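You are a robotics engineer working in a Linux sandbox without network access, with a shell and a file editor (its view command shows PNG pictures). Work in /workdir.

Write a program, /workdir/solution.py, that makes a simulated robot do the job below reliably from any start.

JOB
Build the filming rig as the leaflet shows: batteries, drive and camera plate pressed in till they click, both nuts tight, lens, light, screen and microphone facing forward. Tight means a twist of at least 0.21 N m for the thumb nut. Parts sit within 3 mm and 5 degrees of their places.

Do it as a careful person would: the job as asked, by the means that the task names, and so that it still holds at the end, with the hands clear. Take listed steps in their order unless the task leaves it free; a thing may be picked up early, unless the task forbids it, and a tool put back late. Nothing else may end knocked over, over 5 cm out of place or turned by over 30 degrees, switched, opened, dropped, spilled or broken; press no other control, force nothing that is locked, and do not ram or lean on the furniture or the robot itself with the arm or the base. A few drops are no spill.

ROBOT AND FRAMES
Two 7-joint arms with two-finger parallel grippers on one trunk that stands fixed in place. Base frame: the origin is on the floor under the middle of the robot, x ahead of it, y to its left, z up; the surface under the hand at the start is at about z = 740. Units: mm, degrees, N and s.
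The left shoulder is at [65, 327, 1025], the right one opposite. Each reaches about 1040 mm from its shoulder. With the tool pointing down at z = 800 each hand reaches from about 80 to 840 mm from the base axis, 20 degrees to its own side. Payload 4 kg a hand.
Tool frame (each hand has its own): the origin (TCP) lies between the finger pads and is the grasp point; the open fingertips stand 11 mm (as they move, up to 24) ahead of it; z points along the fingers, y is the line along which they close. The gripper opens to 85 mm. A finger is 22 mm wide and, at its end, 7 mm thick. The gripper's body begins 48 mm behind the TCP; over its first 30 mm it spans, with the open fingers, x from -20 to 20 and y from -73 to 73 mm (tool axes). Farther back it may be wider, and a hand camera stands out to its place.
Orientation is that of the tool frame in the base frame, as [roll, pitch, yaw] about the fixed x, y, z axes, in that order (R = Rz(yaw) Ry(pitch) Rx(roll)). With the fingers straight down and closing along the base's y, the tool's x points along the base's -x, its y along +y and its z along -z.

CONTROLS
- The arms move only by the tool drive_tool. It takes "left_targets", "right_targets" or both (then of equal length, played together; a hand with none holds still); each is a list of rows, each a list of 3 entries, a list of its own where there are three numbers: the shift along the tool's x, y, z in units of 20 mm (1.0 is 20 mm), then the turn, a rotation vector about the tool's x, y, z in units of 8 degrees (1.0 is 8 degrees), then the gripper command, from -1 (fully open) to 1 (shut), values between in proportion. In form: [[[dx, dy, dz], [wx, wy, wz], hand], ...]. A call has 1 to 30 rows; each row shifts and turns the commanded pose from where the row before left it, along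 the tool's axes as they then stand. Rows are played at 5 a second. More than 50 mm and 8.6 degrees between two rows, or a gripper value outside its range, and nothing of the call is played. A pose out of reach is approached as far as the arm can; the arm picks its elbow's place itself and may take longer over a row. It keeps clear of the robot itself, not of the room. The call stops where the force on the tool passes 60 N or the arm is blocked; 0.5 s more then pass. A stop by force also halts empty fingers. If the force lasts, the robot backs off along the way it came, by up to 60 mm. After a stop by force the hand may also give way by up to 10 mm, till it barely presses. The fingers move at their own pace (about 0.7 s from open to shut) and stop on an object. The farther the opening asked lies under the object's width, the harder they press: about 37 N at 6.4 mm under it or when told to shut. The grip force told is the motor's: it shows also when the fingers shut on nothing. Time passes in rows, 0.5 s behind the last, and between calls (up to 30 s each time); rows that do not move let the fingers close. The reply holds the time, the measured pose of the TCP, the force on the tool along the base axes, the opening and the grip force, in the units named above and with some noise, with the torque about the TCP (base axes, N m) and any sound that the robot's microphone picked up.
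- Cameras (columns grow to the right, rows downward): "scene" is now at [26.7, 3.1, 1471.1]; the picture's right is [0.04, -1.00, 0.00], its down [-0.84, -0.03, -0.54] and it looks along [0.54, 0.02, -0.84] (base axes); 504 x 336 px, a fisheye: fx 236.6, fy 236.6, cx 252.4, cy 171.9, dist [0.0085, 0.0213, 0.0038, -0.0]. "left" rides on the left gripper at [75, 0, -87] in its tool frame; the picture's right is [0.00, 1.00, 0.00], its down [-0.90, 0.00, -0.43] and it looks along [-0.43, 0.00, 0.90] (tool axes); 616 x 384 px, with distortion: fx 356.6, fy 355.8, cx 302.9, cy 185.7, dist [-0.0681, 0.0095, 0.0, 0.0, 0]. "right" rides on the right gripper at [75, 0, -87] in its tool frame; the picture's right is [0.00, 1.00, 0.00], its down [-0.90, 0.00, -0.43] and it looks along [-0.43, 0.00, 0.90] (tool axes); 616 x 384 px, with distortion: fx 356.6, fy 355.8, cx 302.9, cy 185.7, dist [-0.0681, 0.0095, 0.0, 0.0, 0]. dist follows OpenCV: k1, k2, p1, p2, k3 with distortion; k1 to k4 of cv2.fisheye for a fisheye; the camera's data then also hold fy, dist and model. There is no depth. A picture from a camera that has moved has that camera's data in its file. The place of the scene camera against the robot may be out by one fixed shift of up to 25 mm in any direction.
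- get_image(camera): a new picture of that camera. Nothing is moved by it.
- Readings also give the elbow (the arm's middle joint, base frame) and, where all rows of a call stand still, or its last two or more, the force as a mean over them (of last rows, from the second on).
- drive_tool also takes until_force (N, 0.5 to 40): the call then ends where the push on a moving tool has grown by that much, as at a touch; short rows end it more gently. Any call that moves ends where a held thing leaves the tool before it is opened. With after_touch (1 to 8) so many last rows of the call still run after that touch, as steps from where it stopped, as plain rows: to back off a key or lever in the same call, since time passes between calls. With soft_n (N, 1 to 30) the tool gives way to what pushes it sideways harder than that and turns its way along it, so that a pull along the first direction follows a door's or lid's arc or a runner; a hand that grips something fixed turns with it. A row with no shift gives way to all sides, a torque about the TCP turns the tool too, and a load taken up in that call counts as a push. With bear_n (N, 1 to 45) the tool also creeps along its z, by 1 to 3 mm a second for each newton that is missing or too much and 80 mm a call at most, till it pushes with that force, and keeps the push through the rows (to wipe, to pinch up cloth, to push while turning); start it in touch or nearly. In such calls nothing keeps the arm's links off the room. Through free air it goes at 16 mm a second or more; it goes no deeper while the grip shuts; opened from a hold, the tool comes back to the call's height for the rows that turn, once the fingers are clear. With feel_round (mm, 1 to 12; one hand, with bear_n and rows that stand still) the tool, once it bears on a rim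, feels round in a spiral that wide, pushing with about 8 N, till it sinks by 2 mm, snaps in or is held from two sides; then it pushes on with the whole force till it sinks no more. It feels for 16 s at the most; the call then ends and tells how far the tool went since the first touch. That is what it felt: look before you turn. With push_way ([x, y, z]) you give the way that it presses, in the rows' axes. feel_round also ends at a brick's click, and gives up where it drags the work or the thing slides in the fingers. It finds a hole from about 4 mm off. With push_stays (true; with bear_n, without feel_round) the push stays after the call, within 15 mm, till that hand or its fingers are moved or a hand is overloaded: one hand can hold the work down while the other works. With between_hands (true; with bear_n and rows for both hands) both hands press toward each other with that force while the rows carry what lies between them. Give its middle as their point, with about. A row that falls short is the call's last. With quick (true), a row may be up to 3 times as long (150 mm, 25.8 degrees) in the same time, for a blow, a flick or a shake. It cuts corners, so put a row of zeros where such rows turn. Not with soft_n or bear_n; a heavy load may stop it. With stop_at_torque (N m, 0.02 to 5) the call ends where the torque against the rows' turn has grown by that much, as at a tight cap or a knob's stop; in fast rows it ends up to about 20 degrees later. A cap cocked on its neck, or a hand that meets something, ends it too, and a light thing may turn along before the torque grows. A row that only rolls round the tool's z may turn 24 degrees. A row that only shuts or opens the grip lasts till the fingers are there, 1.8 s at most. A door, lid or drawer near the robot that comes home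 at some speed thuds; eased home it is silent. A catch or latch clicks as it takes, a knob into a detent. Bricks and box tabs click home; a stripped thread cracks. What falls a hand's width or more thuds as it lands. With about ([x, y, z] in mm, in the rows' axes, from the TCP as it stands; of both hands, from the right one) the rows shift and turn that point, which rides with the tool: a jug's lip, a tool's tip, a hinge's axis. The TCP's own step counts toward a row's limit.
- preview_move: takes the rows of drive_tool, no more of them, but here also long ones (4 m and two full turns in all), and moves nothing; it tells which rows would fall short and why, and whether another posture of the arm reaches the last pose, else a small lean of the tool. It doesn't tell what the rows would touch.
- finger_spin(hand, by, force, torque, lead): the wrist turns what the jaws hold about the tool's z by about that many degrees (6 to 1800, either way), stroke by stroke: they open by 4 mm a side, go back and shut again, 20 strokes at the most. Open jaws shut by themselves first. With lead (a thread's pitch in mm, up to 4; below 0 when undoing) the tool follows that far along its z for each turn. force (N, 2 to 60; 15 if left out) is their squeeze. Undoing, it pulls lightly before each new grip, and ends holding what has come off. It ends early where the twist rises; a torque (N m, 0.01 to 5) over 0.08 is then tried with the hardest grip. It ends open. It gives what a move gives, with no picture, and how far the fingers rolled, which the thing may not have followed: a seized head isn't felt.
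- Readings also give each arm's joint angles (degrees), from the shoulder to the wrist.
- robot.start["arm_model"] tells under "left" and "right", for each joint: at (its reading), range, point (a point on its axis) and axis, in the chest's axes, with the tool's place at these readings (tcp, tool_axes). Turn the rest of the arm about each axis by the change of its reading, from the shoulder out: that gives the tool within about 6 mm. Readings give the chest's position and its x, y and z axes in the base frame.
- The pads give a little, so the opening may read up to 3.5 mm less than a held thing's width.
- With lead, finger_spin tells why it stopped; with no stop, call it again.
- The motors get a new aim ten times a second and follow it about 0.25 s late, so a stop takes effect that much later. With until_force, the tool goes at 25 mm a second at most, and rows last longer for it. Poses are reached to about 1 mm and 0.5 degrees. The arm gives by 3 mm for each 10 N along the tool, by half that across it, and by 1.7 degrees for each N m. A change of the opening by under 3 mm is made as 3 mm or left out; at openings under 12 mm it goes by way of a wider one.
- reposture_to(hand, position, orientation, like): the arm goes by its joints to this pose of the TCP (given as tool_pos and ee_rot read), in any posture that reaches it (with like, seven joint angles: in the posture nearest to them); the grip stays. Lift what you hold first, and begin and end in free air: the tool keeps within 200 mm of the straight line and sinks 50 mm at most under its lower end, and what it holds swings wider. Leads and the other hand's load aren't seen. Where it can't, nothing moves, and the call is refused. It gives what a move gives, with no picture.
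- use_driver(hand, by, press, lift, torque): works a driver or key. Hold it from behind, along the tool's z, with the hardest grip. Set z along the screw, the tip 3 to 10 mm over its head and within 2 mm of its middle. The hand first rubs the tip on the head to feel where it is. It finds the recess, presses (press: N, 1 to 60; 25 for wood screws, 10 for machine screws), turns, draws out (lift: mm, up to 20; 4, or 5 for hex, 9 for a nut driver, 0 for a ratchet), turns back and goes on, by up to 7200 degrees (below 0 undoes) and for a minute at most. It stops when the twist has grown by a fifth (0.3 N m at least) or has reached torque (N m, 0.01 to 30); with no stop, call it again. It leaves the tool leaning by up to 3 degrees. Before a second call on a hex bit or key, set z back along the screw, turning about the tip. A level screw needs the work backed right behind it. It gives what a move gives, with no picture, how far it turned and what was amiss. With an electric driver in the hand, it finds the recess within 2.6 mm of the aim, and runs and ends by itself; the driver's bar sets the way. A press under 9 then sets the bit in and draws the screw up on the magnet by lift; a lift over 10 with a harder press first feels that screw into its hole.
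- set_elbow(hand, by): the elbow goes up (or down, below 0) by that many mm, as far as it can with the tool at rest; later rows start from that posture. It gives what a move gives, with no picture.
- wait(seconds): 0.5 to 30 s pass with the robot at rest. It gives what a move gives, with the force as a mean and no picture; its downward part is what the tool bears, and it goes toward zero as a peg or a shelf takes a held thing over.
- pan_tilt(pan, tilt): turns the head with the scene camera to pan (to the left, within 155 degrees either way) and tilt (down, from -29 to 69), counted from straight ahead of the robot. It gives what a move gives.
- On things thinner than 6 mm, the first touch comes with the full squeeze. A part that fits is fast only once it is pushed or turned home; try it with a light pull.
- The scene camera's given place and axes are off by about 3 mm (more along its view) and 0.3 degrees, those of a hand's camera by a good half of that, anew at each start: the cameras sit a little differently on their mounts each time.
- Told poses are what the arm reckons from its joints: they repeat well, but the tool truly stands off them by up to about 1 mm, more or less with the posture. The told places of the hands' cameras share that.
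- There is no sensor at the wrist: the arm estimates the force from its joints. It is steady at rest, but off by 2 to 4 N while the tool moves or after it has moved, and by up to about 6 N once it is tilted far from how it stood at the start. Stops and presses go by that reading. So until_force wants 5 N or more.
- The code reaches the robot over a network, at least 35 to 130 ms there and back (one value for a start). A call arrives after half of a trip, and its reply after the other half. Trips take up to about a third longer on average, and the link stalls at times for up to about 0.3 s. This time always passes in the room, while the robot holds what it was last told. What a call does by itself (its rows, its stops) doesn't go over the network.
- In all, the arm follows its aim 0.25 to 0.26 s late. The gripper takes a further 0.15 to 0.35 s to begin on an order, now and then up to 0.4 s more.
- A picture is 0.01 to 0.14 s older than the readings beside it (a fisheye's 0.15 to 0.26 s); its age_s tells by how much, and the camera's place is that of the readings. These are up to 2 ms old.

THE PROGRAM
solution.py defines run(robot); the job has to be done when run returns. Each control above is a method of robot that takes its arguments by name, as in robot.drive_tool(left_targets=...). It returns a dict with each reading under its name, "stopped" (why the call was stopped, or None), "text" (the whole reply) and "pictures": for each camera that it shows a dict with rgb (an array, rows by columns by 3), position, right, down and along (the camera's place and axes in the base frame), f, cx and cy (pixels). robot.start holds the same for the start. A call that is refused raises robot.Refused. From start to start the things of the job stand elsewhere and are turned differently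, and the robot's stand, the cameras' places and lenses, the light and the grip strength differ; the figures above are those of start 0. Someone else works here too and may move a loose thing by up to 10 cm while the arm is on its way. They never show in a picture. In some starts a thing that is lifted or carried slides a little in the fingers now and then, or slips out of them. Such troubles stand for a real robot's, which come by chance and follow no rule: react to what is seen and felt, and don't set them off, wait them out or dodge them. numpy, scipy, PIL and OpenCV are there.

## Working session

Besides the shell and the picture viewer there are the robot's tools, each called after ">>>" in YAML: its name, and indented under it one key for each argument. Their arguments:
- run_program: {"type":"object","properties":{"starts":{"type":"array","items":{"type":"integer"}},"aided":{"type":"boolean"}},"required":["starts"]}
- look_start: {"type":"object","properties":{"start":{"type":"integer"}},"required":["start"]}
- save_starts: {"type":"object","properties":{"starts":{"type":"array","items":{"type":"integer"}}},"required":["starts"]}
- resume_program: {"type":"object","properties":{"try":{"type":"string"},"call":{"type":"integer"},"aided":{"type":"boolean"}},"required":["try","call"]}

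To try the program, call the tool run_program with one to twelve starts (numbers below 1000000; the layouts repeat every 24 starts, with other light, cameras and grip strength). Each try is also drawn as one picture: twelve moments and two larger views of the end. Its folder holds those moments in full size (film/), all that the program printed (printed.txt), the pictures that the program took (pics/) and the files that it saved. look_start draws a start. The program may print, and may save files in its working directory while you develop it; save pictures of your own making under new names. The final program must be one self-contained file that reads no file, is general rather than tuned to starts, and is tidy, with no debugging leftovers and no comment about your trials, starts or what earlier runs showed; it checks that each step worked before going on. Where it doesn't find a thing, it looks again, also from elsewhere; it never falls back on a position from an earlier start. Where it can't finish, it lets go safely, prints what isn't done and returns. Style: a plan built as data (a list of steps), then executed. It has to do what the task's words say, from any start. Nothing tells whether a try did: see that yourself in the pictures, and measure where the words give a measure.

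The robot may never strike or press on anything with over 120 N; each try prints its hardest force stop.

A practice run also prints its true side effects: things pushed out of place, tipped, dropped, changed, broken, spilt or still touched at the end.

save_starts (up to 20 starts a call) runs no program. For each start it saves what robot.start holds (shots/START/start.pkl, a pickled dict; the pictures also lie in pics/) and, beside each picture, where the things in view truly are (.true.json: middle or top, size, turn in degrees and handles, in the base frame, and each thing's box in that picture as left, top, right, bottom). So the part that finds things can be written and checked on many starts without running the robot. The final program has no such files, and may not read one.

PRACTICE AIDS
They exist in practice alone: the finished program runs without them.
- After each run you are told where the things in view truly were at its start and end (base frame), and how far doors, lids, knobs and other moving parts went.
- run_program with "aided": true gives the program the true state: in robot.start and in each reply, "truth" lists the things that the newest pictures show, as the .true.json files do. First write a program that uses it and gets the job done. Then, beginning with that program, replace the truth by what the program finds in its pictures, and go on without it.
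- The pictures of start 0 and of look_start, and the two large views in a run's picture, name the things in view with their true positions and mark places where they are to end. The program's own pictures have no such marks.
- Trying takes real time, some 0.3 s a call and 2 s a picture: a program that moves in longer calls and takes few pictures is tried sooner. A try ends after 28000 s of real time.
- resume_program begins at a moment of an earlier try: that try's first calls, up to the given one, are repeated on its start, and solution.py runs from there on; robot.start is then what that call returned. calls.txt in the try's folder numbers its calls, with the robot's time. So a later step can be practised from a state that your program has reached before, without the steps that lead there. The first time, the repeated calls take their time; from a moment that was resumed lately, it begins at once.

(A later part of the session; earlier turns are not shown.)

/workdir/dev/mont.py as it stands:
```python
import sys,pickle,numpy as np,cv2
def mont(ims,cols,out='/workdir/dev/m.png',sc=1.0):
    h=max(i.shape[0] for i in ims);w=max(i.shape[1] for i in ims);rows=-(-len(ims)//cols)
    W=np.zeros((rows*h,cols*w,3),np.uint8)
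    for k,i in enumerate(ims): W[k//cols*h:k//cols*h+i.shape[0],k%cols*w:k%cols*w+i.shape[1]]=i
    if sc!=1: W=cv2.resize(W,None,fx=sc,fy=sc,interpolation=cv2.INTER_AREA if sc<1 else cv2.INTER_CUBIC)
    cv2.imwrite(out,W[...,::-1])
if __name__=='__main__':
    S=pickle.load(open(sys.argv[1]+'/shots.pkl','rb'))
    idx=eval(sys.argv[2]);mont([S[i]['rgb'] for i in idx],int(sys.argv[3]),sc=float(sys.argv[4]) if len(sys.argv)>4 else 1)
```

```bash
cd /workdir
mkdir -p src; cat > src/a_geometry.py <<'E'
"""Builds the filming rig of the leaflet with two arms and their hand cameras.

Every part is modelled as a few boxes and cylinders. The models are fitted to the
pictures to find the parts, to plan grasps that touch nothing else, and to check each
step. Poses are 4 x 4 matrices; units are mm, degrees, N and N m.
"""
import itertools
from dataclasses import dataclass, field
from functools import lru_cache

import cv2
import numpy as np
from scipy import ndimage
from scipy.spatial.transform import Rotation

# ---------------------------------------------------------------------------- geometry

X, Y, Z = np.eye(3)


def shift(x=0.0, y=0.0, z=0.0):
    pose = np.eye(4)
    pose[:3, 3] = x, y, z
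    return pose


def turn(vector):
    """The turn about an axis through the origin, as a rotation vector in degrees."""
    pose = np.eye(4)
    pose[:3, :3] = cv2.Rodrigues(np.radians(np.asarray(vector, float)))[0]
    return pose


def turn_of(pose):
    return Rotation.from_matrix(pose[:3, :3]).as_rotvec(degrees=True)


def placed(position, orientation):
    pose = orientation.copy()
    pose[:3, 3] = position
    return pose


def inverse(pose):
    result = np.eye(4)
    result[:3, :3] = pose[:3, :3].T
    result[:3, 3] = -pose[:3, :3].T @ pose[:3, 3]
    return result


def apply(pose, points):
    return np.asarray(points) @ pose[:3, :3].T + pose[:3, 3]


def norm(vectors):
    return np.sqrt(np.sum(np.square(vectors), axis=-1))


def unit(vectors):
    return vectors / np.maximum(norm(vectors), 1e-9)[..., None]


def angle_between(a, b):
    return np.degrees(np.arctan2(norm(np.cross(a, b)), np.dot(a, b)))


def swing(a, b):
    """The rotation vector of the shortest turn that takes direction a to b."""
    return unit(np.cross(a, b)) * angle_between(a, b)


def heading(vector):
    return np.degrees(np.arctan2(vector[1], vector[0]))


def wrap(angle):
    return (angle + 180.0) % 360.0 - 180.0


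def spaced(half, step, least=1):
    """Evenly spread offsets within plus and minus half."""
    count = max(least, round(2 * half / step))
    return (np.arange(count) + 0.5) * 2 * half / count - half
E
cat > src/b_shapes.py <<'E'


# ------------------------------------------------------------------------------ shapes

@dataclass
class Solid:
    """A box, or a cylinder if it has an axis. With no thickness it is a mark on a face."""
    middle: np.ndarray
    half: np.ndarray
    colour: str
    rounding: float = 0.0
    axis: int = None
    facing: np.ndarray = None

    def frame(self):
        return np.roll(np.eye(3), -self.axis, axis=0), self.half[self.axis], self.half[self.axis - 1]

    def ring(self, step):
        (_, u, v), _, radius = self.frame()
        angles = spaced(np.pi, step / radius, 12)
        return np.outer(np.cos(angles), u) + np.outer(np.sin(angles), v)

    def slabs(self):
        """Nine pairs of parallel planes that enclose the solid: normals and half widths."""
        if self.axis is None:
            return np.tile(np.eye(3), (3, 1)), np.tile(self.half, 3)
        (along, u, v), length, radius = self.frame()
        sides = [np.cos(a) * u + np.sin(a) * v for a in np.arange(8) * np.pi / 8]
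        return np.array([along] + sides), np.array([length] + [radius] * 8)

    def edges(self, step):
        """Samples of rounded edges: core point, both faces' normals, radius, is a crease."""
        r = self.rounding
        if self.axis is None:
            core = np.maximum(self.half - r, 0)
            for k, i, j in itertools.product(range(3), (-1, 1), (-1, 1)):
                along, u, v = np.roll(np.eye(3), -k, axis=0) * [[1], [i], [j]]
                if core[k] > 1.4:
                    for s in spaced(core[k] - 0.7, step):
                        yield self.middle + (u + v) * core + s * along, u, v, r, True
            return
        (along, u, v), length, radius = self.frame()
        for out, i in itertools.product(self.ring(step), (-1, 1)):
            yield self.middle + i * (length - r) * along + (radius - r) * out, i * along, out, r, True
        if length > 1.4:
            for s, i, j in itertools.product(spaced(length - r, step), (-1, 1), (-1, 1)):
                yield self.middle + s * along, i * u, j * v, radius, False

    def skin(self, step):
        """Samples of the surface: point and outward normal."""
        if self.axis is None:
            for k, i in itertools.product(range(3), (-1, 1)):
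                out, u, v = np.roll(np.eye(3), -k, axis=0)
                for a, b in itertools.product(spaced(self.half @ u, step), spaced(self.half @ v, step)):
                    yield self.middle + i * out * self.half + a * u + b * v, i * out
            return
        (along, u, v), length, radius = self.frame()
        for out, s in itertools.product(self.ring(step), spaced(length, step)):
            yield self.middle + s * along + radius * out, out
        for a, b, i in itertools.product(spaced(radius, step), spaced(radius, step), (-1, 1)):
            if np.hypot(a, b) < radius:
                yield self.middle + i * length * along + a * u + b * v, i * along


def span(*extents):
    """Middle and half size from three extents, each a (low, high) pair or a centred width."""
    low, high = np.array([e if isinstance(e, tuple) else (-e / 2, e / 2) for e in extents], float).T
    return (low + high) / 2, (high - low) / 2


def around(middle, width):
    return middle - width / 2, middle + width / 2


def box(x, y, z, colour, rounding=0.0, facing=None):
    return Solid(*span(x, y, z), colour, rounding, None, facing)


def post(x, y, z, diameter, colour, rounding=0.0, facing=None):
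    return Solid(*span(around(x, diameter), around(y, diameter), z), colour, rounding, 2, facing)


def barrel(x, y, z, diameter, colour, rounding=0.0):
    return Solid(*span(around(x, diameter), y, around(z, diameter)), colour, rounding, 1)


class Shape:
    """A union of solids, sampled for drawing, colour tests and collision tests."""

    def __init__(self, solids, step):
        self.solids = [s for s in solids if s.facing is None]
        marks = [s for s in solids if s.facing is not None]
        self.normals, self.widths = map(np.array, zip(*(s.slabs() for s in self.solids)))
        self.offsets = np.einsum('ksd,kd->ks', self.normals, [s.middle for s in self.solids])
        self.low = np.min([s.middle - s.half for s in self.solids], axis=0)
        self.high = np.max([s.middle + s.half for s in self.solids], axis=0)
        self.middle, self.radius = (self.low + self.high) / 2, norm(self.high - self.low) / 2
        self._sample_edges(marks, step)
        self._sample_skin(marks, 1.5 * step)

    def _sample_edges(self, marks, step):
        rows = [(*e, k) for k, s in enumerate(self.solids) for e in s.edges(step)]
        core, u, v, radius, crease, owner = map(np.array, zip(*rows))
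        corner = core + radius[:, None] * (u + v) * np.where(crease, 1.0, 0.71)[:, None]
        self.corners = core + radius[:, None] * (u + v) * 0.71
        free = np.minimum(self.distance(corner + 0.3 * (u - v), owner),
                          self.distance(corner - 0.3 * (u - v), owner)) > 0
        rows = [(*row, np.cross(row[1], row[2])) for row, keep in zip(rows, free) if keep]
        for mark in marks:
            for point, a, b, _, _ in mark.edges(0.7 * step):
                if max(a @ mark.facing, b @ mark.facing) > 0.5:
                    rows.append((point, mark.facing, mark.facing, 0.0, True, -1, np.cross(a, b)))
        self.edges = [np.array(column) for column in zip(*rows)]

    def _sample_skin(self, marks, step):
        rows = [(*p, s.colour, k) for k, s in enumerate(self.solids) for p in s.skin(step)]
        points, normals, colours, owner = map(np.array, zip(*rows))
        colours = colours.astype('U8')
        for mark in marks:
            inside = np.all(np.abs(points - mark.middle) < mark.half + 0.1, axis=1)
            colours[inside & (normals @ mark.facing > 0.5)] = mark.colour
        keep = self.distance(points + 0.3 * normals, owner) > 0
        self.skin, self.skin_normals, self.skin_colours = points[keep], normals[keep], colours[keep]
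        self.points = np.vstack([self.skin, self.corners])

    def _heights(self, points):
        return (points @ self.normals.reshape(-1, 3).T).reshape(len(points), *self.offsets.shape) - self.offsets

    def distance(self, points, ignore=None):
        """Roughly how far the points lie outside the shape; negative inside."""
        gaps = (np.abs(self._heights(points)) - self.widths).max(axis=2)
        if ignore is not None:
            gaps[np.arange(len(points)), ignore] = 1.0
        return gaps.min(axis=1)

    def hides(self, points, eye, ignore=None):
        """Which points have one of the solids between them and the eye."""
        start = self._heights(points)
        slope = self._heights(eye[None]) - start + 1e-9
        middle, half = -start / slope, (self.widths - 0.2) / np.abs(slope)
        hit = np.maximum((middle - half).max(axis=2), 0) < np.minimum((middle + half).min(axis=2), 1)
        if ignore is not None:
            hit &= np.arange(len(self.solids)) != ignore[:, None]
        return hit.any(axis=1)

    def outline(self, eye):
        """The edge points seen from the eye, their directions, and which are silhouette."""
        core, u, v, radius, crease, owner, along = self.edges
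        a, b = np.sum((eye - core) * u, axis=1), np.sum((eye - core) * v, axis=1)
        rim = (a > radius) != (b > radius)
        seen = rim | (crease & (a > radius))
        reach = np.maximum(np.hypot(a, b), radius + 1e-6)
        tangent = np.arctan2(b, a) + np.where(a > radius, 1, -1) * np.arccos(radius / reach)
        angle = np.where(rim, tangent, np.pi / 4)[:, None]
        points = core + radius[:, None] * (np.cos(angle) * u + np.sin(angle) * v)
        seen[seen] = ~self.hides(points[seen], eye, owner[seen])
        return points[seen], along[seen], rim[seen]


def fingertip(opening):
    """How far the fingertips stand ahead of the TCP; they swing on 57 mm links."""
    return np.sqrt(57.15 ** 2 - (opening / 2 - 5.5) ** 2) - 32.6


@lru_cache(maxsize=None)
def hand_shape(opening, fingers_only=False):
    tip, inner = fingertip(opening), opening / 2
    solids = []
    for width, near, far, low, high in ((22, 0, 7, 38, 0), (18, 7, 13, 36, 5), (27, 2, 21, 44, 34), (30, 2, 31, 62, 41)):
        for side in (-1, 1):
            across = tuple(sorted((side * (inner + near), side * (inner + far))))
            solids.append(box(width, across, (tip - low, tip - high), 'dark'))
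    solids.append(box(40, 2 * max(64, inner + 32), (-95, -48), 'dark'))
    if not fingers_only:
        solids += [post(0, 0, (-330, -78), 92, 'dark'), box((-66, 94), 36, (-118, -74), 'dark'),
                   box((0, 76), 96, (-175, -125), 'white')]
    return Shape(solids, 40.0)
E
cat > src/d_sight.py <<'E'


# ------------------------------------------------------------------------------- sight

class View:
    """A hand camera's picture, with the camera's and the hand's pose."""

    def __init__(self, picture, tool, opening, mount=np.eye(4)):
        self.told = shift(*picture['position'])
        axes = np.column_stack([picture['right'], picture['down'], picture['along']])
        self.told[:3, :3] = Rotation.from_matrix(axes).as_matrix()
        self.camera = self.told @ mount
        self.focal = np.array([picture['f'], picture.get('fy', picture['f'])])
        self.centre = np.array([picture['cx'], picture['cy']])
        self.k1, self.k2 = picture.get('dist', (0, 0))[:2]
        self.rgb = np.asarray(picture['rgb'], np.uint8)
        self.size = np.array(self.rgb.shape[1::-1])
        self.smooth = cv2.GaussianBlur(self.rgb.astype(np.float32), (0, 0), 0.7)
        self.tool, self.fingers = tool, hand_shape(round(opening), True)

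    @property
    def eye(self):
        return self.camera[:3, 3]

    def project(self, points):
        """The pixels of the points, and which of them lie in the picture."""
        local = apply(inverse(self.camera), points)
        flat = local[..., :2] / np.maximum(local[..., 2:], 1.0)
        r2 = np.minimum(np.sum(flat * flat, axis=-1, keepdims=True), 3.0)
        pixels = flat * (1 + r2 * (self.k1 + r2 * self.k2)) * self.focal + self.centre
        return pixels, np.all((pixels > 3) & (pixels < self.size - 4), axis=-1) & (local[..., 2] > 20)

    def unhidden(self, points, others):
        """Which points neither the fingers nor the other (shape, pose) pairs cover."""
        clear = np.ones(len(points), bool)
        rays = unit(points - self.eye)
        for shape, pose in [(self.fingers, self.tool), *others]:
            to_middle = apply(pose, shape.middle) - self.eye
            near = clear & (to_middle @ to_middle - (rays @ to_middle) ** 2 < shape.radius ** 2)
            if near.any():
                back = inverse(pose)
                clear[near] = ~shape.hides(apply(back, points[near]), apply(back, self.eye))
        return clear

    def edges_near(self, pixels, normals, reach):
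        """Along each normal: where the picture's colour changes fastest, and how fast."""
        steps = np.arange(-np.ceil(reach) - 1.5, np.ceil(reach) + 1.6, 0.5)
        lines = pixels[:, None] + steps[:, None] * normals[:, None]
        aside = normals[:, None, ::-1] * [1.2, -1.2]
        profile = sum(cv2.remap(self.smooth, (lines + k * aside).astype(np.float32), None, cv2.INTER_CUBIC,
                                borderMode=cv2.BORDER_REPLICATE) for k in (-1, 0, 1)) / 3
        slope = norm(profile[:, 2:] - profile[:, :-2])
        before, here, after = slope[:, :-2], slope[:, 1:-1], slope[:, 2:]
        peak = (here > before) & (here >= after) & (here > 2.5)
        fine = 0.25 * (after - before) / np.maximum(2 * here - before - after, 1e-6)
        return steps[2:-2] + np.where(peak, fine, 0), np.where(peak, here, 0)


class Tracing:
    """A model's outline in one view, with the picture's edges that lie near it."""

    def __init__(self, view, shape, pose, others, reach):
        points, along, rim = shape.outline(apply(inverse(pose), view.eye))
        world = apply(pose, points)
        pixels, keep = view.project(world)
        keep[keep] = view.unhidden(world[keep], others)
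        slopes = np.stack([view.project(world + 0.1 * axis)[0] - pixels for axis in (X, Y, Z)], axis=2) * 10
        tangents = np.einsum('nij,nj->ni', slopes, along @ pose[:3, :3].T)
        scale = view.focal[0] / norm(world - view.eye)
        length = np.minimum(norm(tangents) / scale, 1)
        keep &= length > 0.15
        normals = unit(tangents[keep, ::-1] * [1, -1])
        self.view, self.points, self.world, self.rim = view, points[keep], world[keep], rim[keep]
        self.scale, self.weight = scale[keep], length[keep] * np.where(self.rim, 1.0, 0.5)
        self.slope = np.einsum('ni,nij->nj', normals, slopes[keep])
        if keep.any():
            self.offsets, self.strengths = view.edges_near(pixels[keep], normals, max(3, reach * self.scale.max()))

    def match(self, world, tolerance):
        """For outline points now at world: pixels to the likeliest edge, and trust in it."""
        gaps = self.offsets - np.sum((world - self.world) * self.slope, axis=1)[:, None]
        sigma = np.maximum(tolerance * self.scale, 0.7)[:, None]
        nearness = np.exp(-0.5 * (gaps / sigma) ** 2)
        best = np.arange(len(gaps)), np.argmax(np.sqrt(self.strengths) * nearness, axis=1)
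        return gaps[best], nearness[best] * self.strengths[best] / (self.strengths[best] + 8.0)


def trace(views, shape, pose, others, reach):
    tracings = (Tracing(view, shape, pose, others, reach) for view in views)
    return [t for t in tracings if len(t.points) > 3]


def nudged(pose, step, pivot):
    return shift(*(pivot + step[:3])) @ turn(step[3:]) @ shift(*-pivot) @ pose


def leverage(slope, arms):
    """Pixels per mm of shift and per degree of turn."""
    return np.hstack([slope, np.radians(np.cross(arms, slope))])


FREE = (30, 30, 30, 30, 30, 30)


def fit(views, shape, pose, others=(), tolerances=(3, 1.5, 0.7, 0.3), freedom=FREE, axes=None):
    """Moves a model till its edges lie on the pictures' edges.

    freedom tells how far it may stray from pose, along and about the axes of a frame.
    Returns the pose and the share of the model's outline that the pictures bear out.
    """
    axes = shift(*apply(pose, shape.middle)) if axes is None else axes
    pivot, to_world = axes[:3, 3], np.kron(np.eye(2), axes[:3, :3])
    stiffness = to_world @ np.diag(1 / np.square(np.array(freedom, float))) @ to_world.T
    strayed, support = np.zeros(6), 0.0
    for tolerance in tolerances:
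        tracings = trace(views, shape, pose, others, 2.5 * tolerance)
        if not tracings:
            return pose, 0.0
        weight = np.concatenate([t.weight for t in tracings])
        rows = np.vstack([leverage(t.slope, t.world - pivot) for t in tracings])
        for _ in range(4):
            gaps, trust = np.hstack([t.match(apply(pose, t.points), tolerance) for t in tracings])
            weighted = rows.T * (weight * trust / (1 + tolerance) ** 2)
            step = np.linalg.solve(weighted @ rows + stiffness + 0.02 * np.eye(6),
                                   weighted @ gaps - stiffness @ strayed)
            pose, strayed = nudged(pose, step, pivot), strayed + step
        support = weight @ trust / weight.sum()
    return pose, support
E
cat > dev/build.py <<'E'
import glob,sys
src=''.join(open(f).read() for f in sorted(glob.glob('/workdir/src/*.py')))
open('/workdir/dev/S.py','w').write(src)
if len(sys.argv)>1:
    extra=''.join('\n\n'+open(f).read() for f in sys.argv[1:] if f!='final')
    open('/workdir/solution.py','w').write(src+extra)
E
python3 dev/build.py; cat > dev/util.py <<'E'
import sys,pickle,glob,time
sys.path.insert(0,'/workdir/dev')
from S import *
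from mont import mont
np.set_printoptions(precision=2,suppress=True,linewidth=170)
def toolof(r,h):
    T=shift(*r[h+'_tool_pos']);T[:3,:3]=Rotation.from_euler('xyz',r[h+'_ee_rot'],degrees=True).as_matrix();return T
def mkview(s,mount=None):
    h=s['cam'];v=View(s,toolof(s['read'],h),s['read'][h+'_grip_width'],mount[h] if mount else np.eye(4));v.shot=s;return v
def load(d): return pickle.load(open(sorted(glob.glob(f'/workdir/runs/{d}/shots.pkl'))[-1],'rb'))
def ortho(v,pose,xr,yr,z,res):
    gx,gy=np.meshgrid(np.arange(*xr,res),np.arange(yr[1],yr[0],-res))
    px,_=v.project(apply(pose,np.dstack([gx,gy,gx*0+z])))
    return cv2.remap(v.rgb,px.astype(np.float32),None,cv2.INTER_CUBIC)
def draw(v,items,size=400,crop=True,gam=0.8,others=(),sc=1):
    P=[]
    for sh,po in items:
        t=Tracing(v,sh,po,others,1);P.append(v.project(t.world)[0])
    A=np.vstack(P) if P else np.zeros((0,2))
    if crop and len(A):
        c=(A.max(0)+A.min(0))/2;r=(A.max(0)-A.min(0)).max()/2+10;k=size/2/r;o=size/2-k*c;dim=(size,size)
    elif crop: k=size/616;o=np.zeros(2);dim=(size,size)
    else: k=sc;o=np.zeros(2);dim=(int(616*sc),int(384*sc))
    im=cv2.warpAffine(v.rgb,np.array([[k,0,o[0]],[0,k,o[1]]],float),dim,flags=cv2.INTER_CUBIC)
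    im=(255*(im/255.)**gam).astype(np.uint8)
    for p in A*k+o: cv2.circle(im,(int(p[0]*16),int(p[1]*16)),14,(255,0,255) if not crop else (255,255,0),-1,cv2.LINE_AA,4)
    return im
E
cat > /tmp/a.py <<'E'
from util import *
S=load('006_start0');B=shift(438,33,748)@turn(Z*-89)
ims=[]
for i in (0,1):
    v=mkview(S[i]);print(apply(inverse(B),v.eye))
    im=ortho(v,B,(-150,150),(-85,85),16,1/3)
    for x in range(-140,150,20): cv2.putText(im,str(x),((x+150)*3-10,10),0,0.35,(255,255,0));im[12:22,(x+150)*3]=255
    for y in range(-80,85,20): cv2.putText(im,str(y),(0,(85-y)*3+3),0,0.35,(255,255,0));im[(85-y)*3,25:35]=255
    ims.append(im)
ims.append(cv2.resize(S[55]['rgb'][215:317,240:420],None,fx=5,fy=5,interpolation=cv2.INTER_CUBIC))
ims.append(cv2.resize(S[3]['rgb'][30:235,100:460],None,fx=2.5,fy=2.5,interpolation=cv2.INTER_CUBIC))
mont(ims,2)
E
cd dev; python3 /tmp/a.py 2>&1 || PYTHONPATH=. python3 /tmp/a.py
```

```text
Traceback (most recent call last):
  File "/tmp/a.py", line 1, in <module>
    from util import *
ModuleNotFoundError: No module named 'util'Traceback (most recent call last):
  File "/tmp/a.py", line 1, in <module>
    from util import *
  File "/workdir/dev/util.py", line 3, in <module>
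    from S import *
  File "/workdir/dev/S.py", line 11, in <module>
    import cv2
ModuleNotFoundError: No module named 'cv2'
```

View /workdir/dev/m.png

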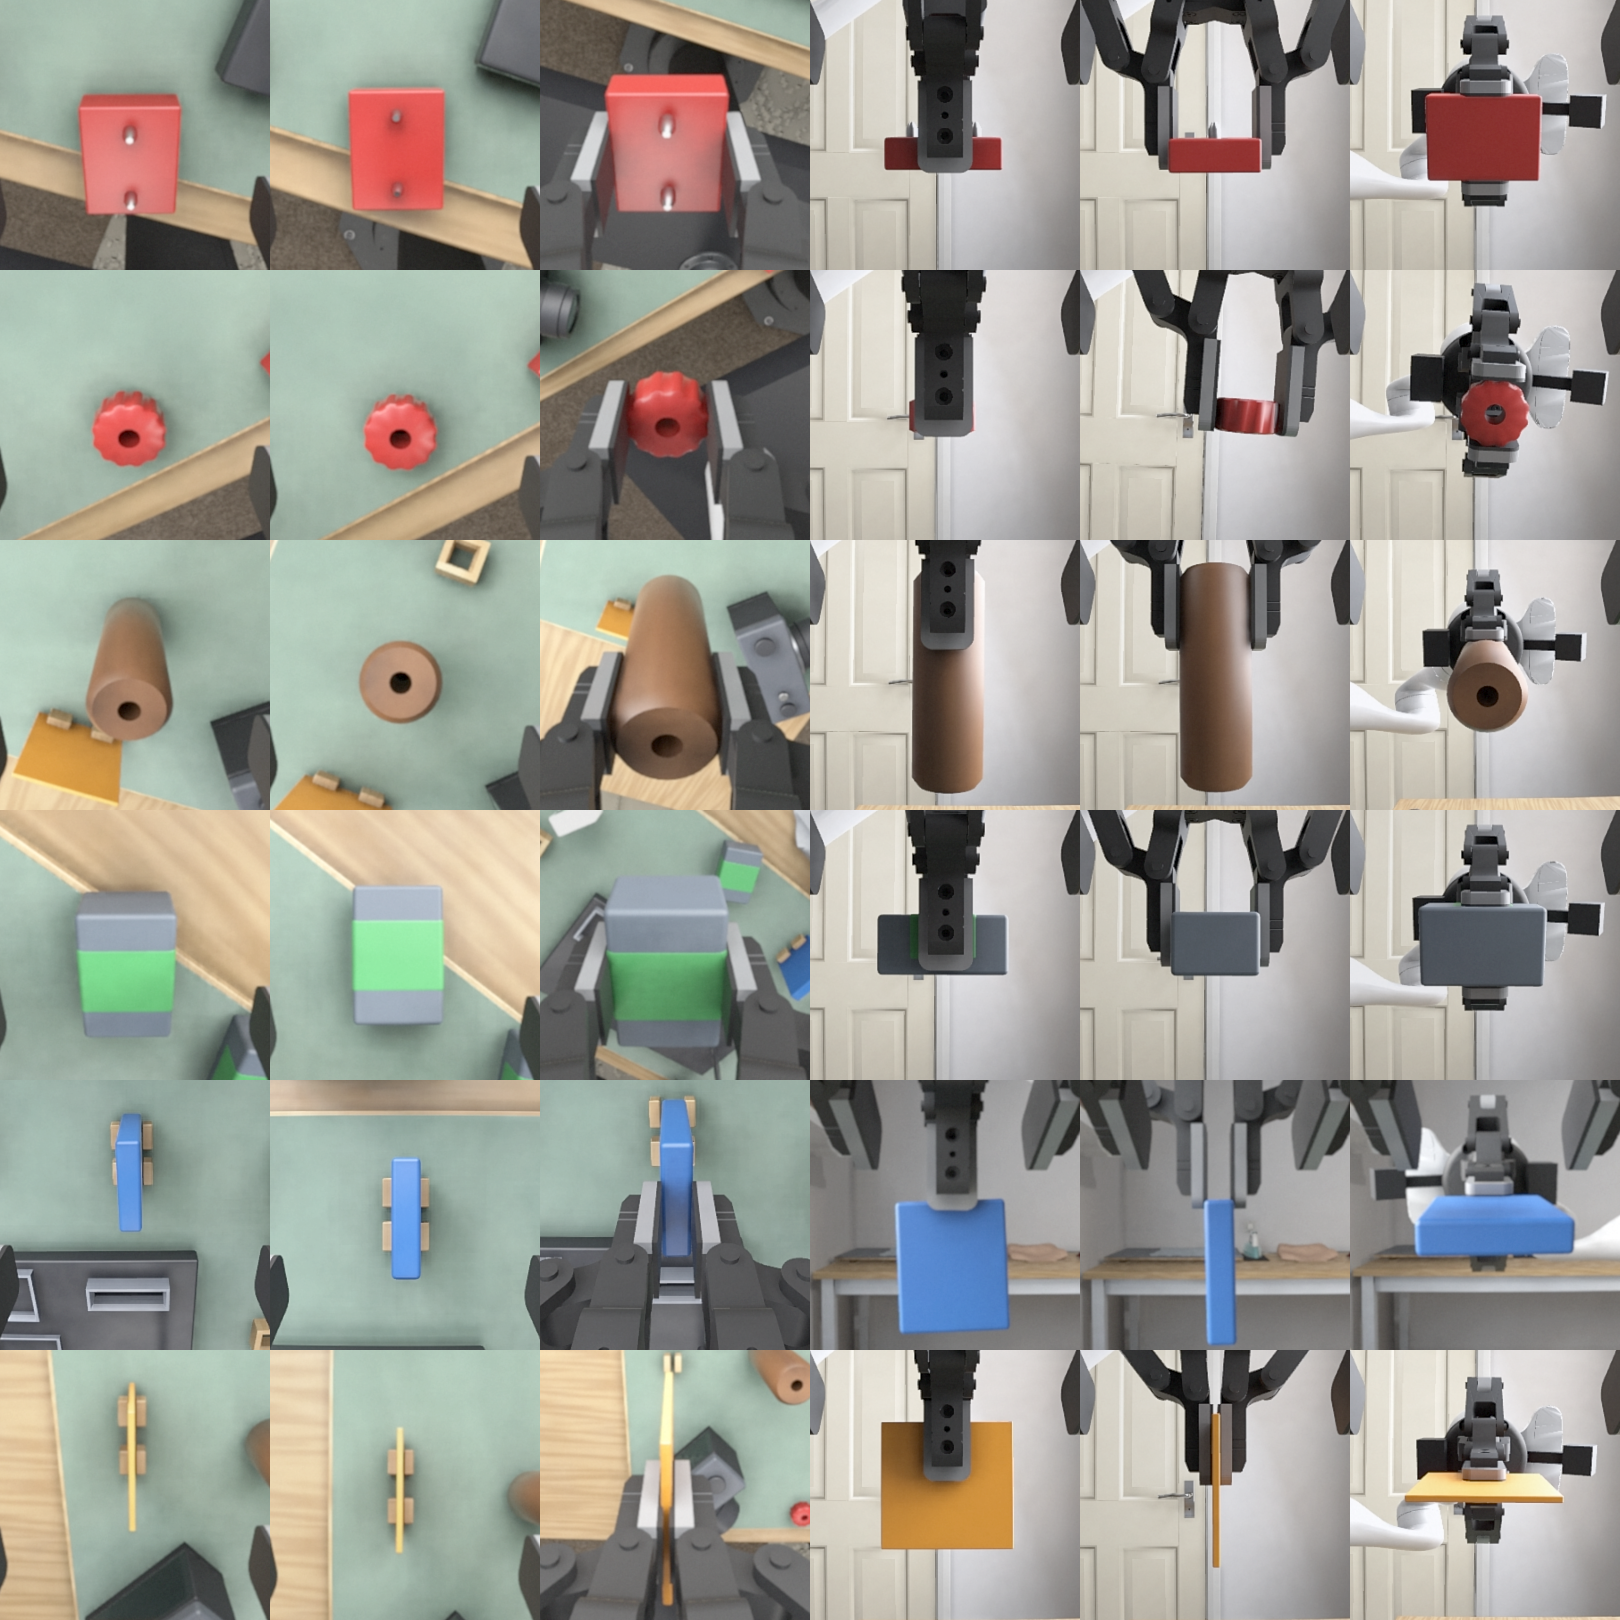

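```bash
cd /workdir; cp /tmp/a.py dev/t.py; python3 dev/t.py
```

```text
[ 70.9   50.87 285.5 ]
[-67.59  52.79 288.5 ]
```

View /workdir/dev/m.png

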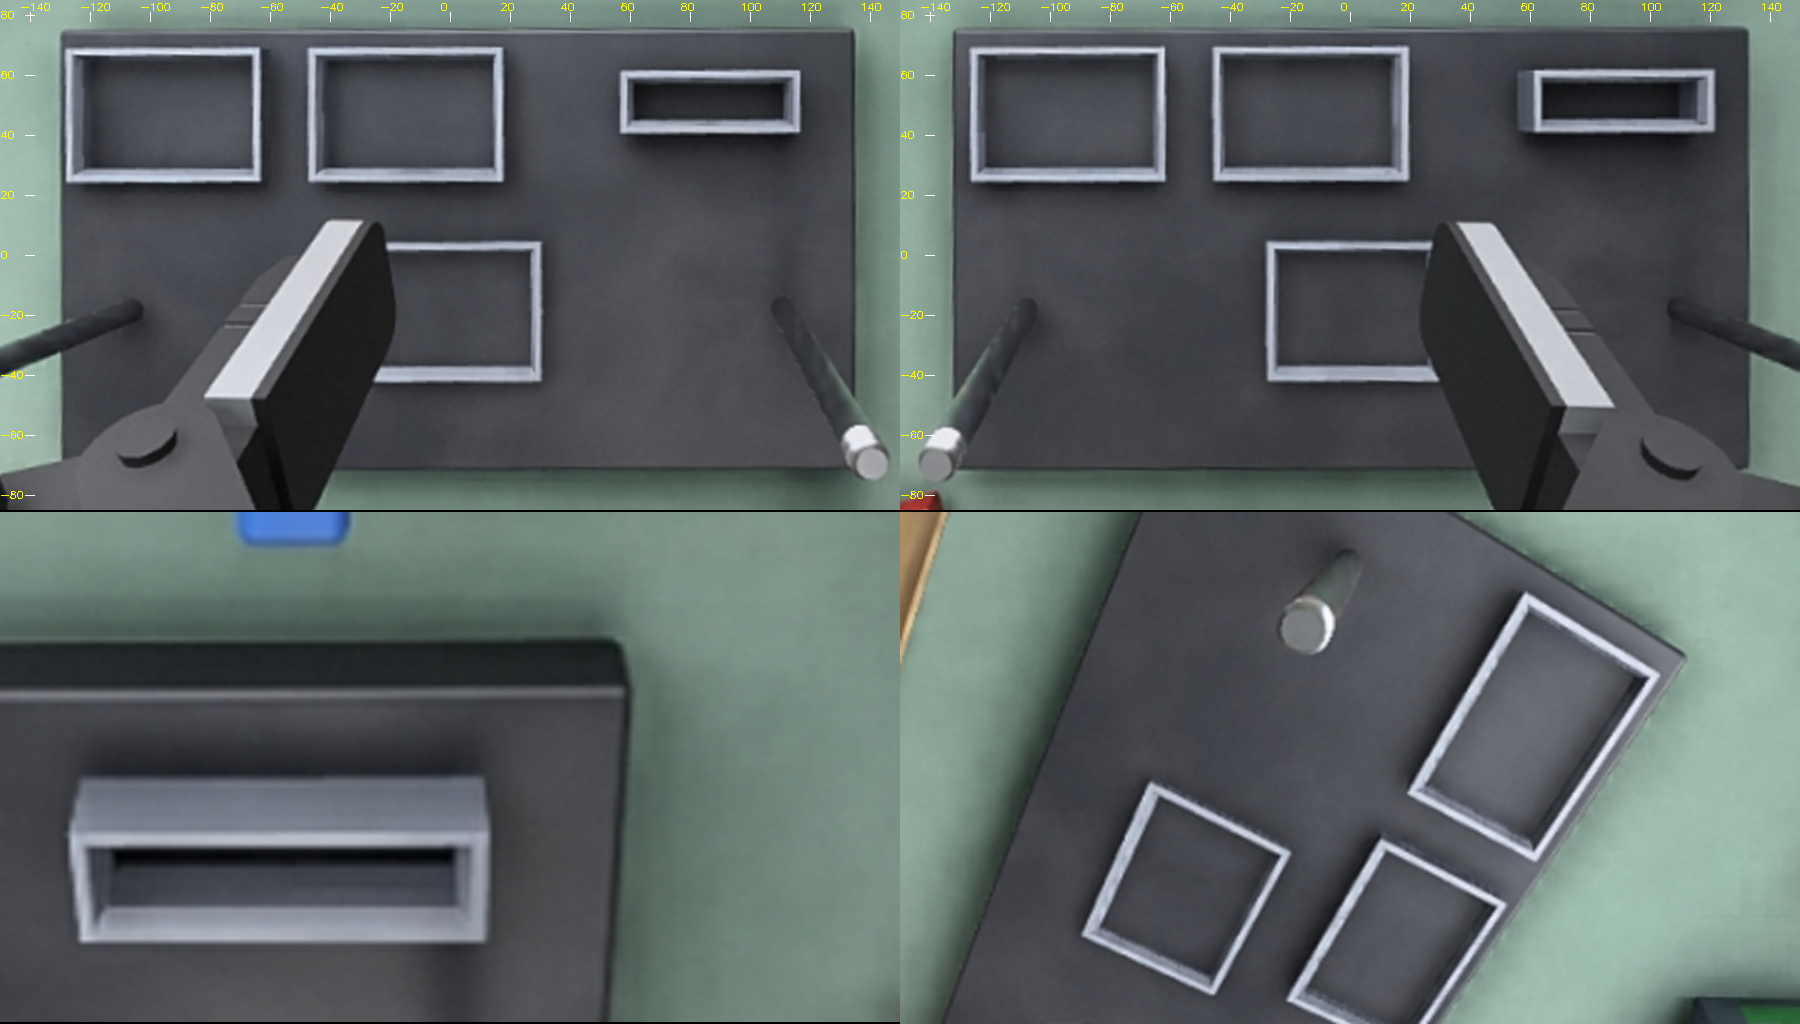

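```bash
cd /workdir; cat > dev/dims.py <<'E'
from util import *
from types import SimpleNamespace as NS
def sock(x,y,w,d,z,wall,c='grey'):
    return [box(around(x,w),around(y,d),z,c),box(around(x,w-2*wall),around(y,d-2*wall),(z[1],z[1]),'dark',facing=Z)]
M={}
M['rig base']=(dict(t=10,b1=-95.5,b2=-14.5,by=45,bw=64,bd=44,bh=18,dx=88,dy=50,dw=58,dd=20,dh=24,px=0,py=-20,pw=58,pd=46,ph=16,wall=3,r1=-110,r2=110,ry=-20,rd=8,rr=1),
 lambda p:[box(270,150,(0,p.t),'dark',1),*sock(p.b1,p.by,p.bw,p.bd,(p.t,p.bh),p.wall),*sock(p.b2,p.by,p.bw,p.bd,(p.t,p.bh),p.wall),*sock(p.dx,p.dy,p.dw,p.dd,(p.t,p.dh),p.wall),*sock(p.px,p.py,p.pw,p.pd,(p.t,p.ph),p.wall),post(p.r1,p.ry,(p.t-2,133),p.rd,'dark',p.rr),post(p.r2,p.ry,(p.t-2,133),p.rd,'dark',p.rr)])
M['video camera']=(dict(h=68,lx=6,lz=36,ld=50,ly=-58.5,lr=2,d1=36,d1d=20,d1h=72,d2=-42,d2d=16,d2h=72,d3=-23,d3d=8,d3h=71,y1=0,y2=0,y3=0,h1=-15,h2=15,hy=0,hd=7),
 lambda p:[box(112,45,(0,p.h),'dark',1.5),barrel(p.lx,(p.ly,-20),p.lz,p.ld,'dark',p.lr),post(p.d1,p.y1,(66,p.d1h),p.d1d,'dark',.5),post(p.d2,p.y2,(66,p.d2h),p.d2d,'dark',.5),post(p.d3,p.y3,(66,p.d3h),p.d3d,'dark',.5),post(p.h1,p.hy,(0,0),p.hd,'dark',facing=-Z),post(p.h2,p.hy,(0,0),p.hd,'dark',facing=-Z)])
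M['camera plate']=(dict(h=14,w=50,p1=-15,p2=15,py=0,pd=4.5),lambda p:[box(p.w,38,(0,p.h),'red',1),post(p.p1,p.py,(10,21),p.pd,'grey',1.5),post(p.p2,p.py,(10,21),p.pd,'grey',1.5)])
M['thumb nut']=(dict(d=28,r=1,hd=8.5,hb=8.5),lambda p:[post(0,0,(0,14),p.d,'red',p.r),post(0,0,(14,14),p.hd,'dark',facing=Z),post(0,0,(0,0),p.hb,'dark',facing=-Z)])
M['wooden grip']=(dict(a=5,b=95,e=30,hd=9,hb=12),lambda p:[post(0,0,(p.a,p.b),33,'brown',0.5),post(0,0,(0,100),p.e,'brown',0),post(0,0,(100,100),p.hd,'dark',facing=Z),post(0,0,(0,0),p.hb,'dark',facing=-Z)])
M['warm filter']=(dict(h=62,t=3),lambda p:[box(64,p.t,(0,p.h),'orange',0.3)])
M['sound receiver']=(dict(z=21,r=2,f=14,fy=0,w=36),lambda p:[box(p.w,18,(p.z,56),'white',p.r),box(p.f,around(p.fy,p.f),(0,25),'grey',1)])
M['rig battery']=(dict(r=2,b=28,h=26),lambda p:[box(56,36,(0,p.h),'grey',p.r),box(p.b,35.4,(p.h,p.h),'green',facing=Z)])
M['video drive']=(dict(r=2,h=60),lambda p:[box(50,12,(0,p.h),'blue',p.r)])
M['microphone cradle']=(dict(z=20,z2=24,z3=28,y1=17,y2=22,x1=10.5,x2=14.8,h=44,w=29.6,l=44,f=14),
 lambda p:[box(p.f,p.f,(0,22),'grey',1),box(p.w,p.l,(p.z,p.z2),'red',.7)]+[box(p.w,tuple(sorted((j*p.y1,j*p.y2))),(22,p.z3),'red') for j in(-1,1)]+[box(tuple(sorted((i*p.x1,i*p.x2))),tuple(sorted((j*p.y1,j*p.y2))),(22,p.h),'red') for i in(-1,1) for j in (-1,1)])
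M['video light']=(dict(z=20,h=70,w=72,rx=32.5,lx=29,ly=-14,ry=-17,lz=23,f=14,fy=0,pz0=25,pz1=66,ley=-14),
 lambda p:[box(p.f,around(p.fy,p.f),(0,24),'grey',1),box(p.w,18,(p.z,p.h),'dark',1),box(70,(p.ley,-8),(p.z,p.lz),'dark'),box(64,(-9,-9),(p.pz0,p.pz1),'white',facing=-Y)]+[s for i in(-1,1) for s in (box(tuple(sorted((i*p.rx,i*36))),(p.ry,-8),(p.z,72),'dark'),box(tuple(sorted((i*p.lx,i*36))),(p.ry,p.ly),(p.z,72),'dark'))])
M['microphone']=(dict(d=20,e=65,s=30,h0=-64,h1=-29,hr=5,hd=26),lambda p:[barrel(0,(-40,p.e),0,p.d,'dark',1.5),barrel(0,p.s,0,24,'grey',0.5),barrel(0,(p.h0,-40),0,p.hd,'grey',p.hr),barrel(0,(-50,p.h1),0,p.hd,'grey',1)])
M['top bar']=(dict(t=6,s1=-60,s2=0,s3=60,sy=0,sw=22,wall=3,h1=-110,h2=110,hy=0,hd=9),lambda p:[box(256,36,(0,p.t),'grey',0)]+[s for x in(p.s1,p.s2,p.s3) for s in sock(x,p.sy,p.sw,p.sw,(p.t,21),p.wall)]+[post(x,p.hy,(p.t,p.t),p.hd,'dark',facing=Z) for x in (p.h1,p.h2)])
def mk(n,p): return Shape(M[n][1](NS(**p)),4.03 if n in('rig base','top bar','video camera') else 2.53)
def truepose(t,sh): return shift(*t['centre'])@turn(Z*t['yaw'])@shift(*-sh.middle)
def solve(n,views,poses):
    p=dict(M[n][0]);p0=dict(p);K=list(p);sh=mk(n,p)
    poses=[fit([v],sh,P,freedom=(3,3,3,1,1,1))[0] for v,P in zip(views,poses)]
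    for tol in (1.5,1,.7,.5,.4,.3,.3):
        sh=mk(n,p);shs=[mk(n,{**p,k:p[k]+1e-5}) for k in K];N=len(K)+6*len(views)
        H=np.eye(N)*0.3;g=np.zeros(N);g[:len(K)]=-0.3*np.array([p[k]-p0[k] for k in K])
        for i,(v,P) in enumerate(zip(views,poses)):
            t=Tracing(v,sh,P,(),3*tol);e=apply(inverse(P),v.eye);A=sh.outline(e)[0]
            if len(t.points)<5: continue
            J=np.zeros((len(t.points),N))
            for j,s2 in enumerate(shs):
                B=s2.outline(e)[0];d=B[None]-t.points[:,None];ix=norm(d).argmin(1);d=d[np.arange(len(ix)),ix]/1e-5;d[norm(d)>10]=0
                J[:,j]=np.sum(d@P[:3,:3].T*t.slope,1)
            J[:,len(K)+6*i:len(K)+6*i+6]=leverage(t.slope,t.world-apply(P,sh.middle))
            r,w=t.match(t.world,tol);w=w*t.weight
            H+=J.T*w@J;g+=J.T@(w*r)
        x=np.linalg.solve(H,g)
        for j,k in enumerate(K): p[k]+=x[j]
        poses=[nudged(P,x[len(K)+6*i:len(K)+6*i+6],apply(P,sh.middle)) for i,P in enumerate(poses)]
    print(n,' '.join(f'{k}={v:.1f}' for k,v in p.items()))
    return mk(n,p),poses
if __name__=='__main__':
  S=load('006_start0');out={}
  for n in M:
    sh=mk(n,M[n][0]);ss=[s for s in S if s['tag']==n]
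    if n=='rig base': ss+=[s for k in range(24,30) for s in load(f'007_start{k}') if s['tag']=='cal']
    V=[mkview(s) for s in ss];P=[]
    for k,s in enumerate(ss):
        t=[t for t in s['truth'] if t['name']==n][0];h=ss[0]['cam']
        if n=='rig base' or k<3: Q=truepose(t,sh)
        else:
            Q=toolof(s['read'],h)@inverse(toolof(ss[2]['read'],h))@P[2];Q=shift(*(t['centre']-apply(Q,sh.middle)))@Q
        P.append(Q)
    if n=='top bar':
        ex=[s for k in(27,) for s in load(f'007_start{k}') if s['cam']=='right' and s['tag']=='survey'];V+=[mkview(s) for s in ex];P+=[shift(625,-525,756)]*len(ex)
    sh,P=solve(n,V,P);out[n]=[draw(v,[(sh,Q)],300,gam=.6) for v,Q in zip(V,P)]
  mont([out[n][i] for n,L in (('video camera',(1,3,6)),('microphone cradle',(1,2,4)),('video light',(1,2,3)),('microphone',(2,3)),('wooden grip',(2,4)),('thumb nut',(2,)),('top bar',(2,))) for i in L],5)
E
time python3 dev/dims.py
```

```text
rig base t=12.6 b1=-95.1 b2=-14.9 by=45.3 bw=64.4 bd=42.0 bh=20.6 dx=87.5 dy=50.3 dw=57.8 dd=20.3 dh=25.6 px=0.2 py=-19.8 pw=58.4 pd=46.3 ph=17.5 wall=2.5 r1=-109.9 r2=110.4 ry=-20.0 rd=7.6 rr=2.0
video camera h=67.4 lx=4.8 lz=35.0 ld=50.7 ly=-58.6 lr=2.4 d1=37.8 d1d=19.3 d1h=72.9 d2=-39.8 d2d=15.9 d2h=73.8 d3=-21.9 d3d=8.3 d3h=73.0 y1=0.3 y2=1.5 y3=1.8 h1=-15.1 h2=14.8 hy=-0.2 hd=6.8
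camera plate h=13.9 w=49.7 p1=-14.7 p2=15.7 py=0.0 pd=3.1
thumb nut d=28.3 r=2.2 hd=8.1 hb=8.5
wooden grip a=2.8 b=95.3 e=30.3 hd=8.7 hb=10.4
warm filter h=62.2 t=2.9
sound receiver z=22.2 r=1.8 f=14.4 fy=-0.4 w=36.0
rig battery r=0.6 b=28.3 h=26.1
video drive r=3.3 h=59.6
microphone cradle z=20.1 z2=24.0 z3=28.0 y1=16.4 y2=22.2 x1=10.2 x2=14.9 h=42.8 w=29.7 l=44.4 f=14.4
video light z=20.5 h=70.8 w=71.9 rx=33.7 lx=28.1 ly=-14.6 ry=-16.3 lz=25.8 f=14.6 fy=-1.9 pz0=25.0 pz1=67.0 ley=-15.7
microphone d=19.3 e=64.1 s=30.1 h0=-62.8 h1=-27.3 hr=6.4 hd=26.5
top bar t=7.7 s1=-60.4 s2=-0.1 s3=60.0 sy=-0.4 sw=22.1 wall=2.3 h1=-110.1 h2=110.2 hy=0.2 hd=7.7
real	2m17.909s
user	2m55.492s
sys	0m4.324s
```

View /workdir/dev/m.png

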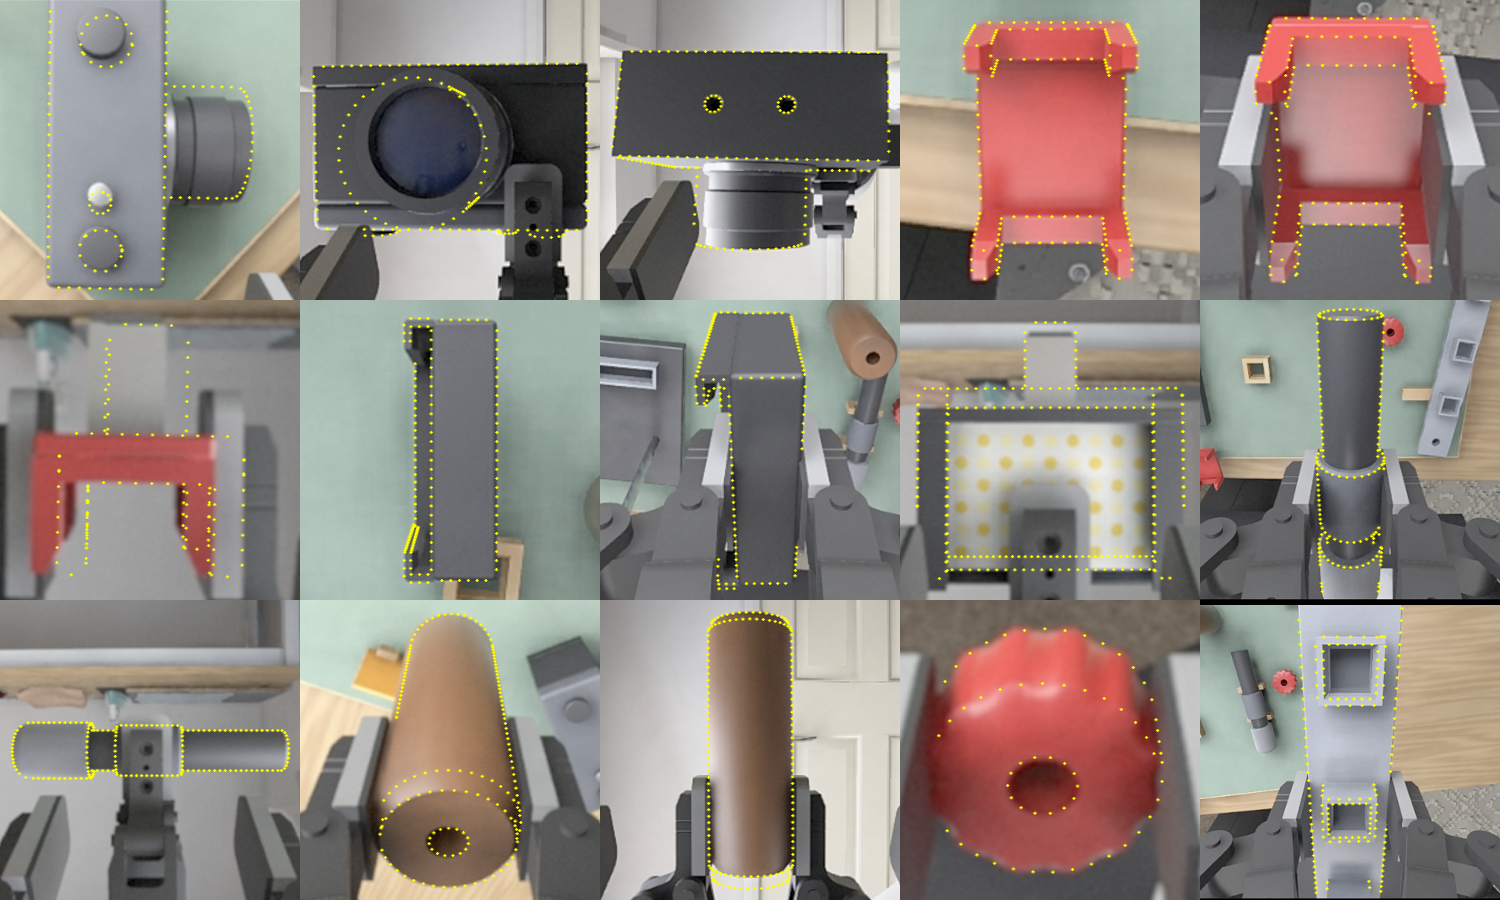

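```bash
cd /workdir; cat > dev/t.py <<'E'
from util import *
S=load('006_start0')
def cr(i,x,y,r,g=.55):
    im=S[i]['rgb'] if isinstance(i,int) else i
    im=cv2.resize(im[y-r:y+r,x-r:x+r],(380,380),interpolation=cv2.INTER_CUBIC);return (255*(im/255.)**g).astype(np.uint8)
L=load('004_start0')
mont([cr(70,300,195,85),cr(73,303,165,95)[::-1,::-1],cr(75,303,175,90)[::-1,::-1],cr(66,310,175,65)[::-1,::-1],cr(17,303,170,55)[::-1,::-1],cr(26,293,175,45),cr(33,300,165,50),cr(L[3]['rgb'],185,70,70)[::-1,::-1]],4,'/workdir/dev/m2.png')
E
python3 dev/t.py
```

```text
(no output)
```

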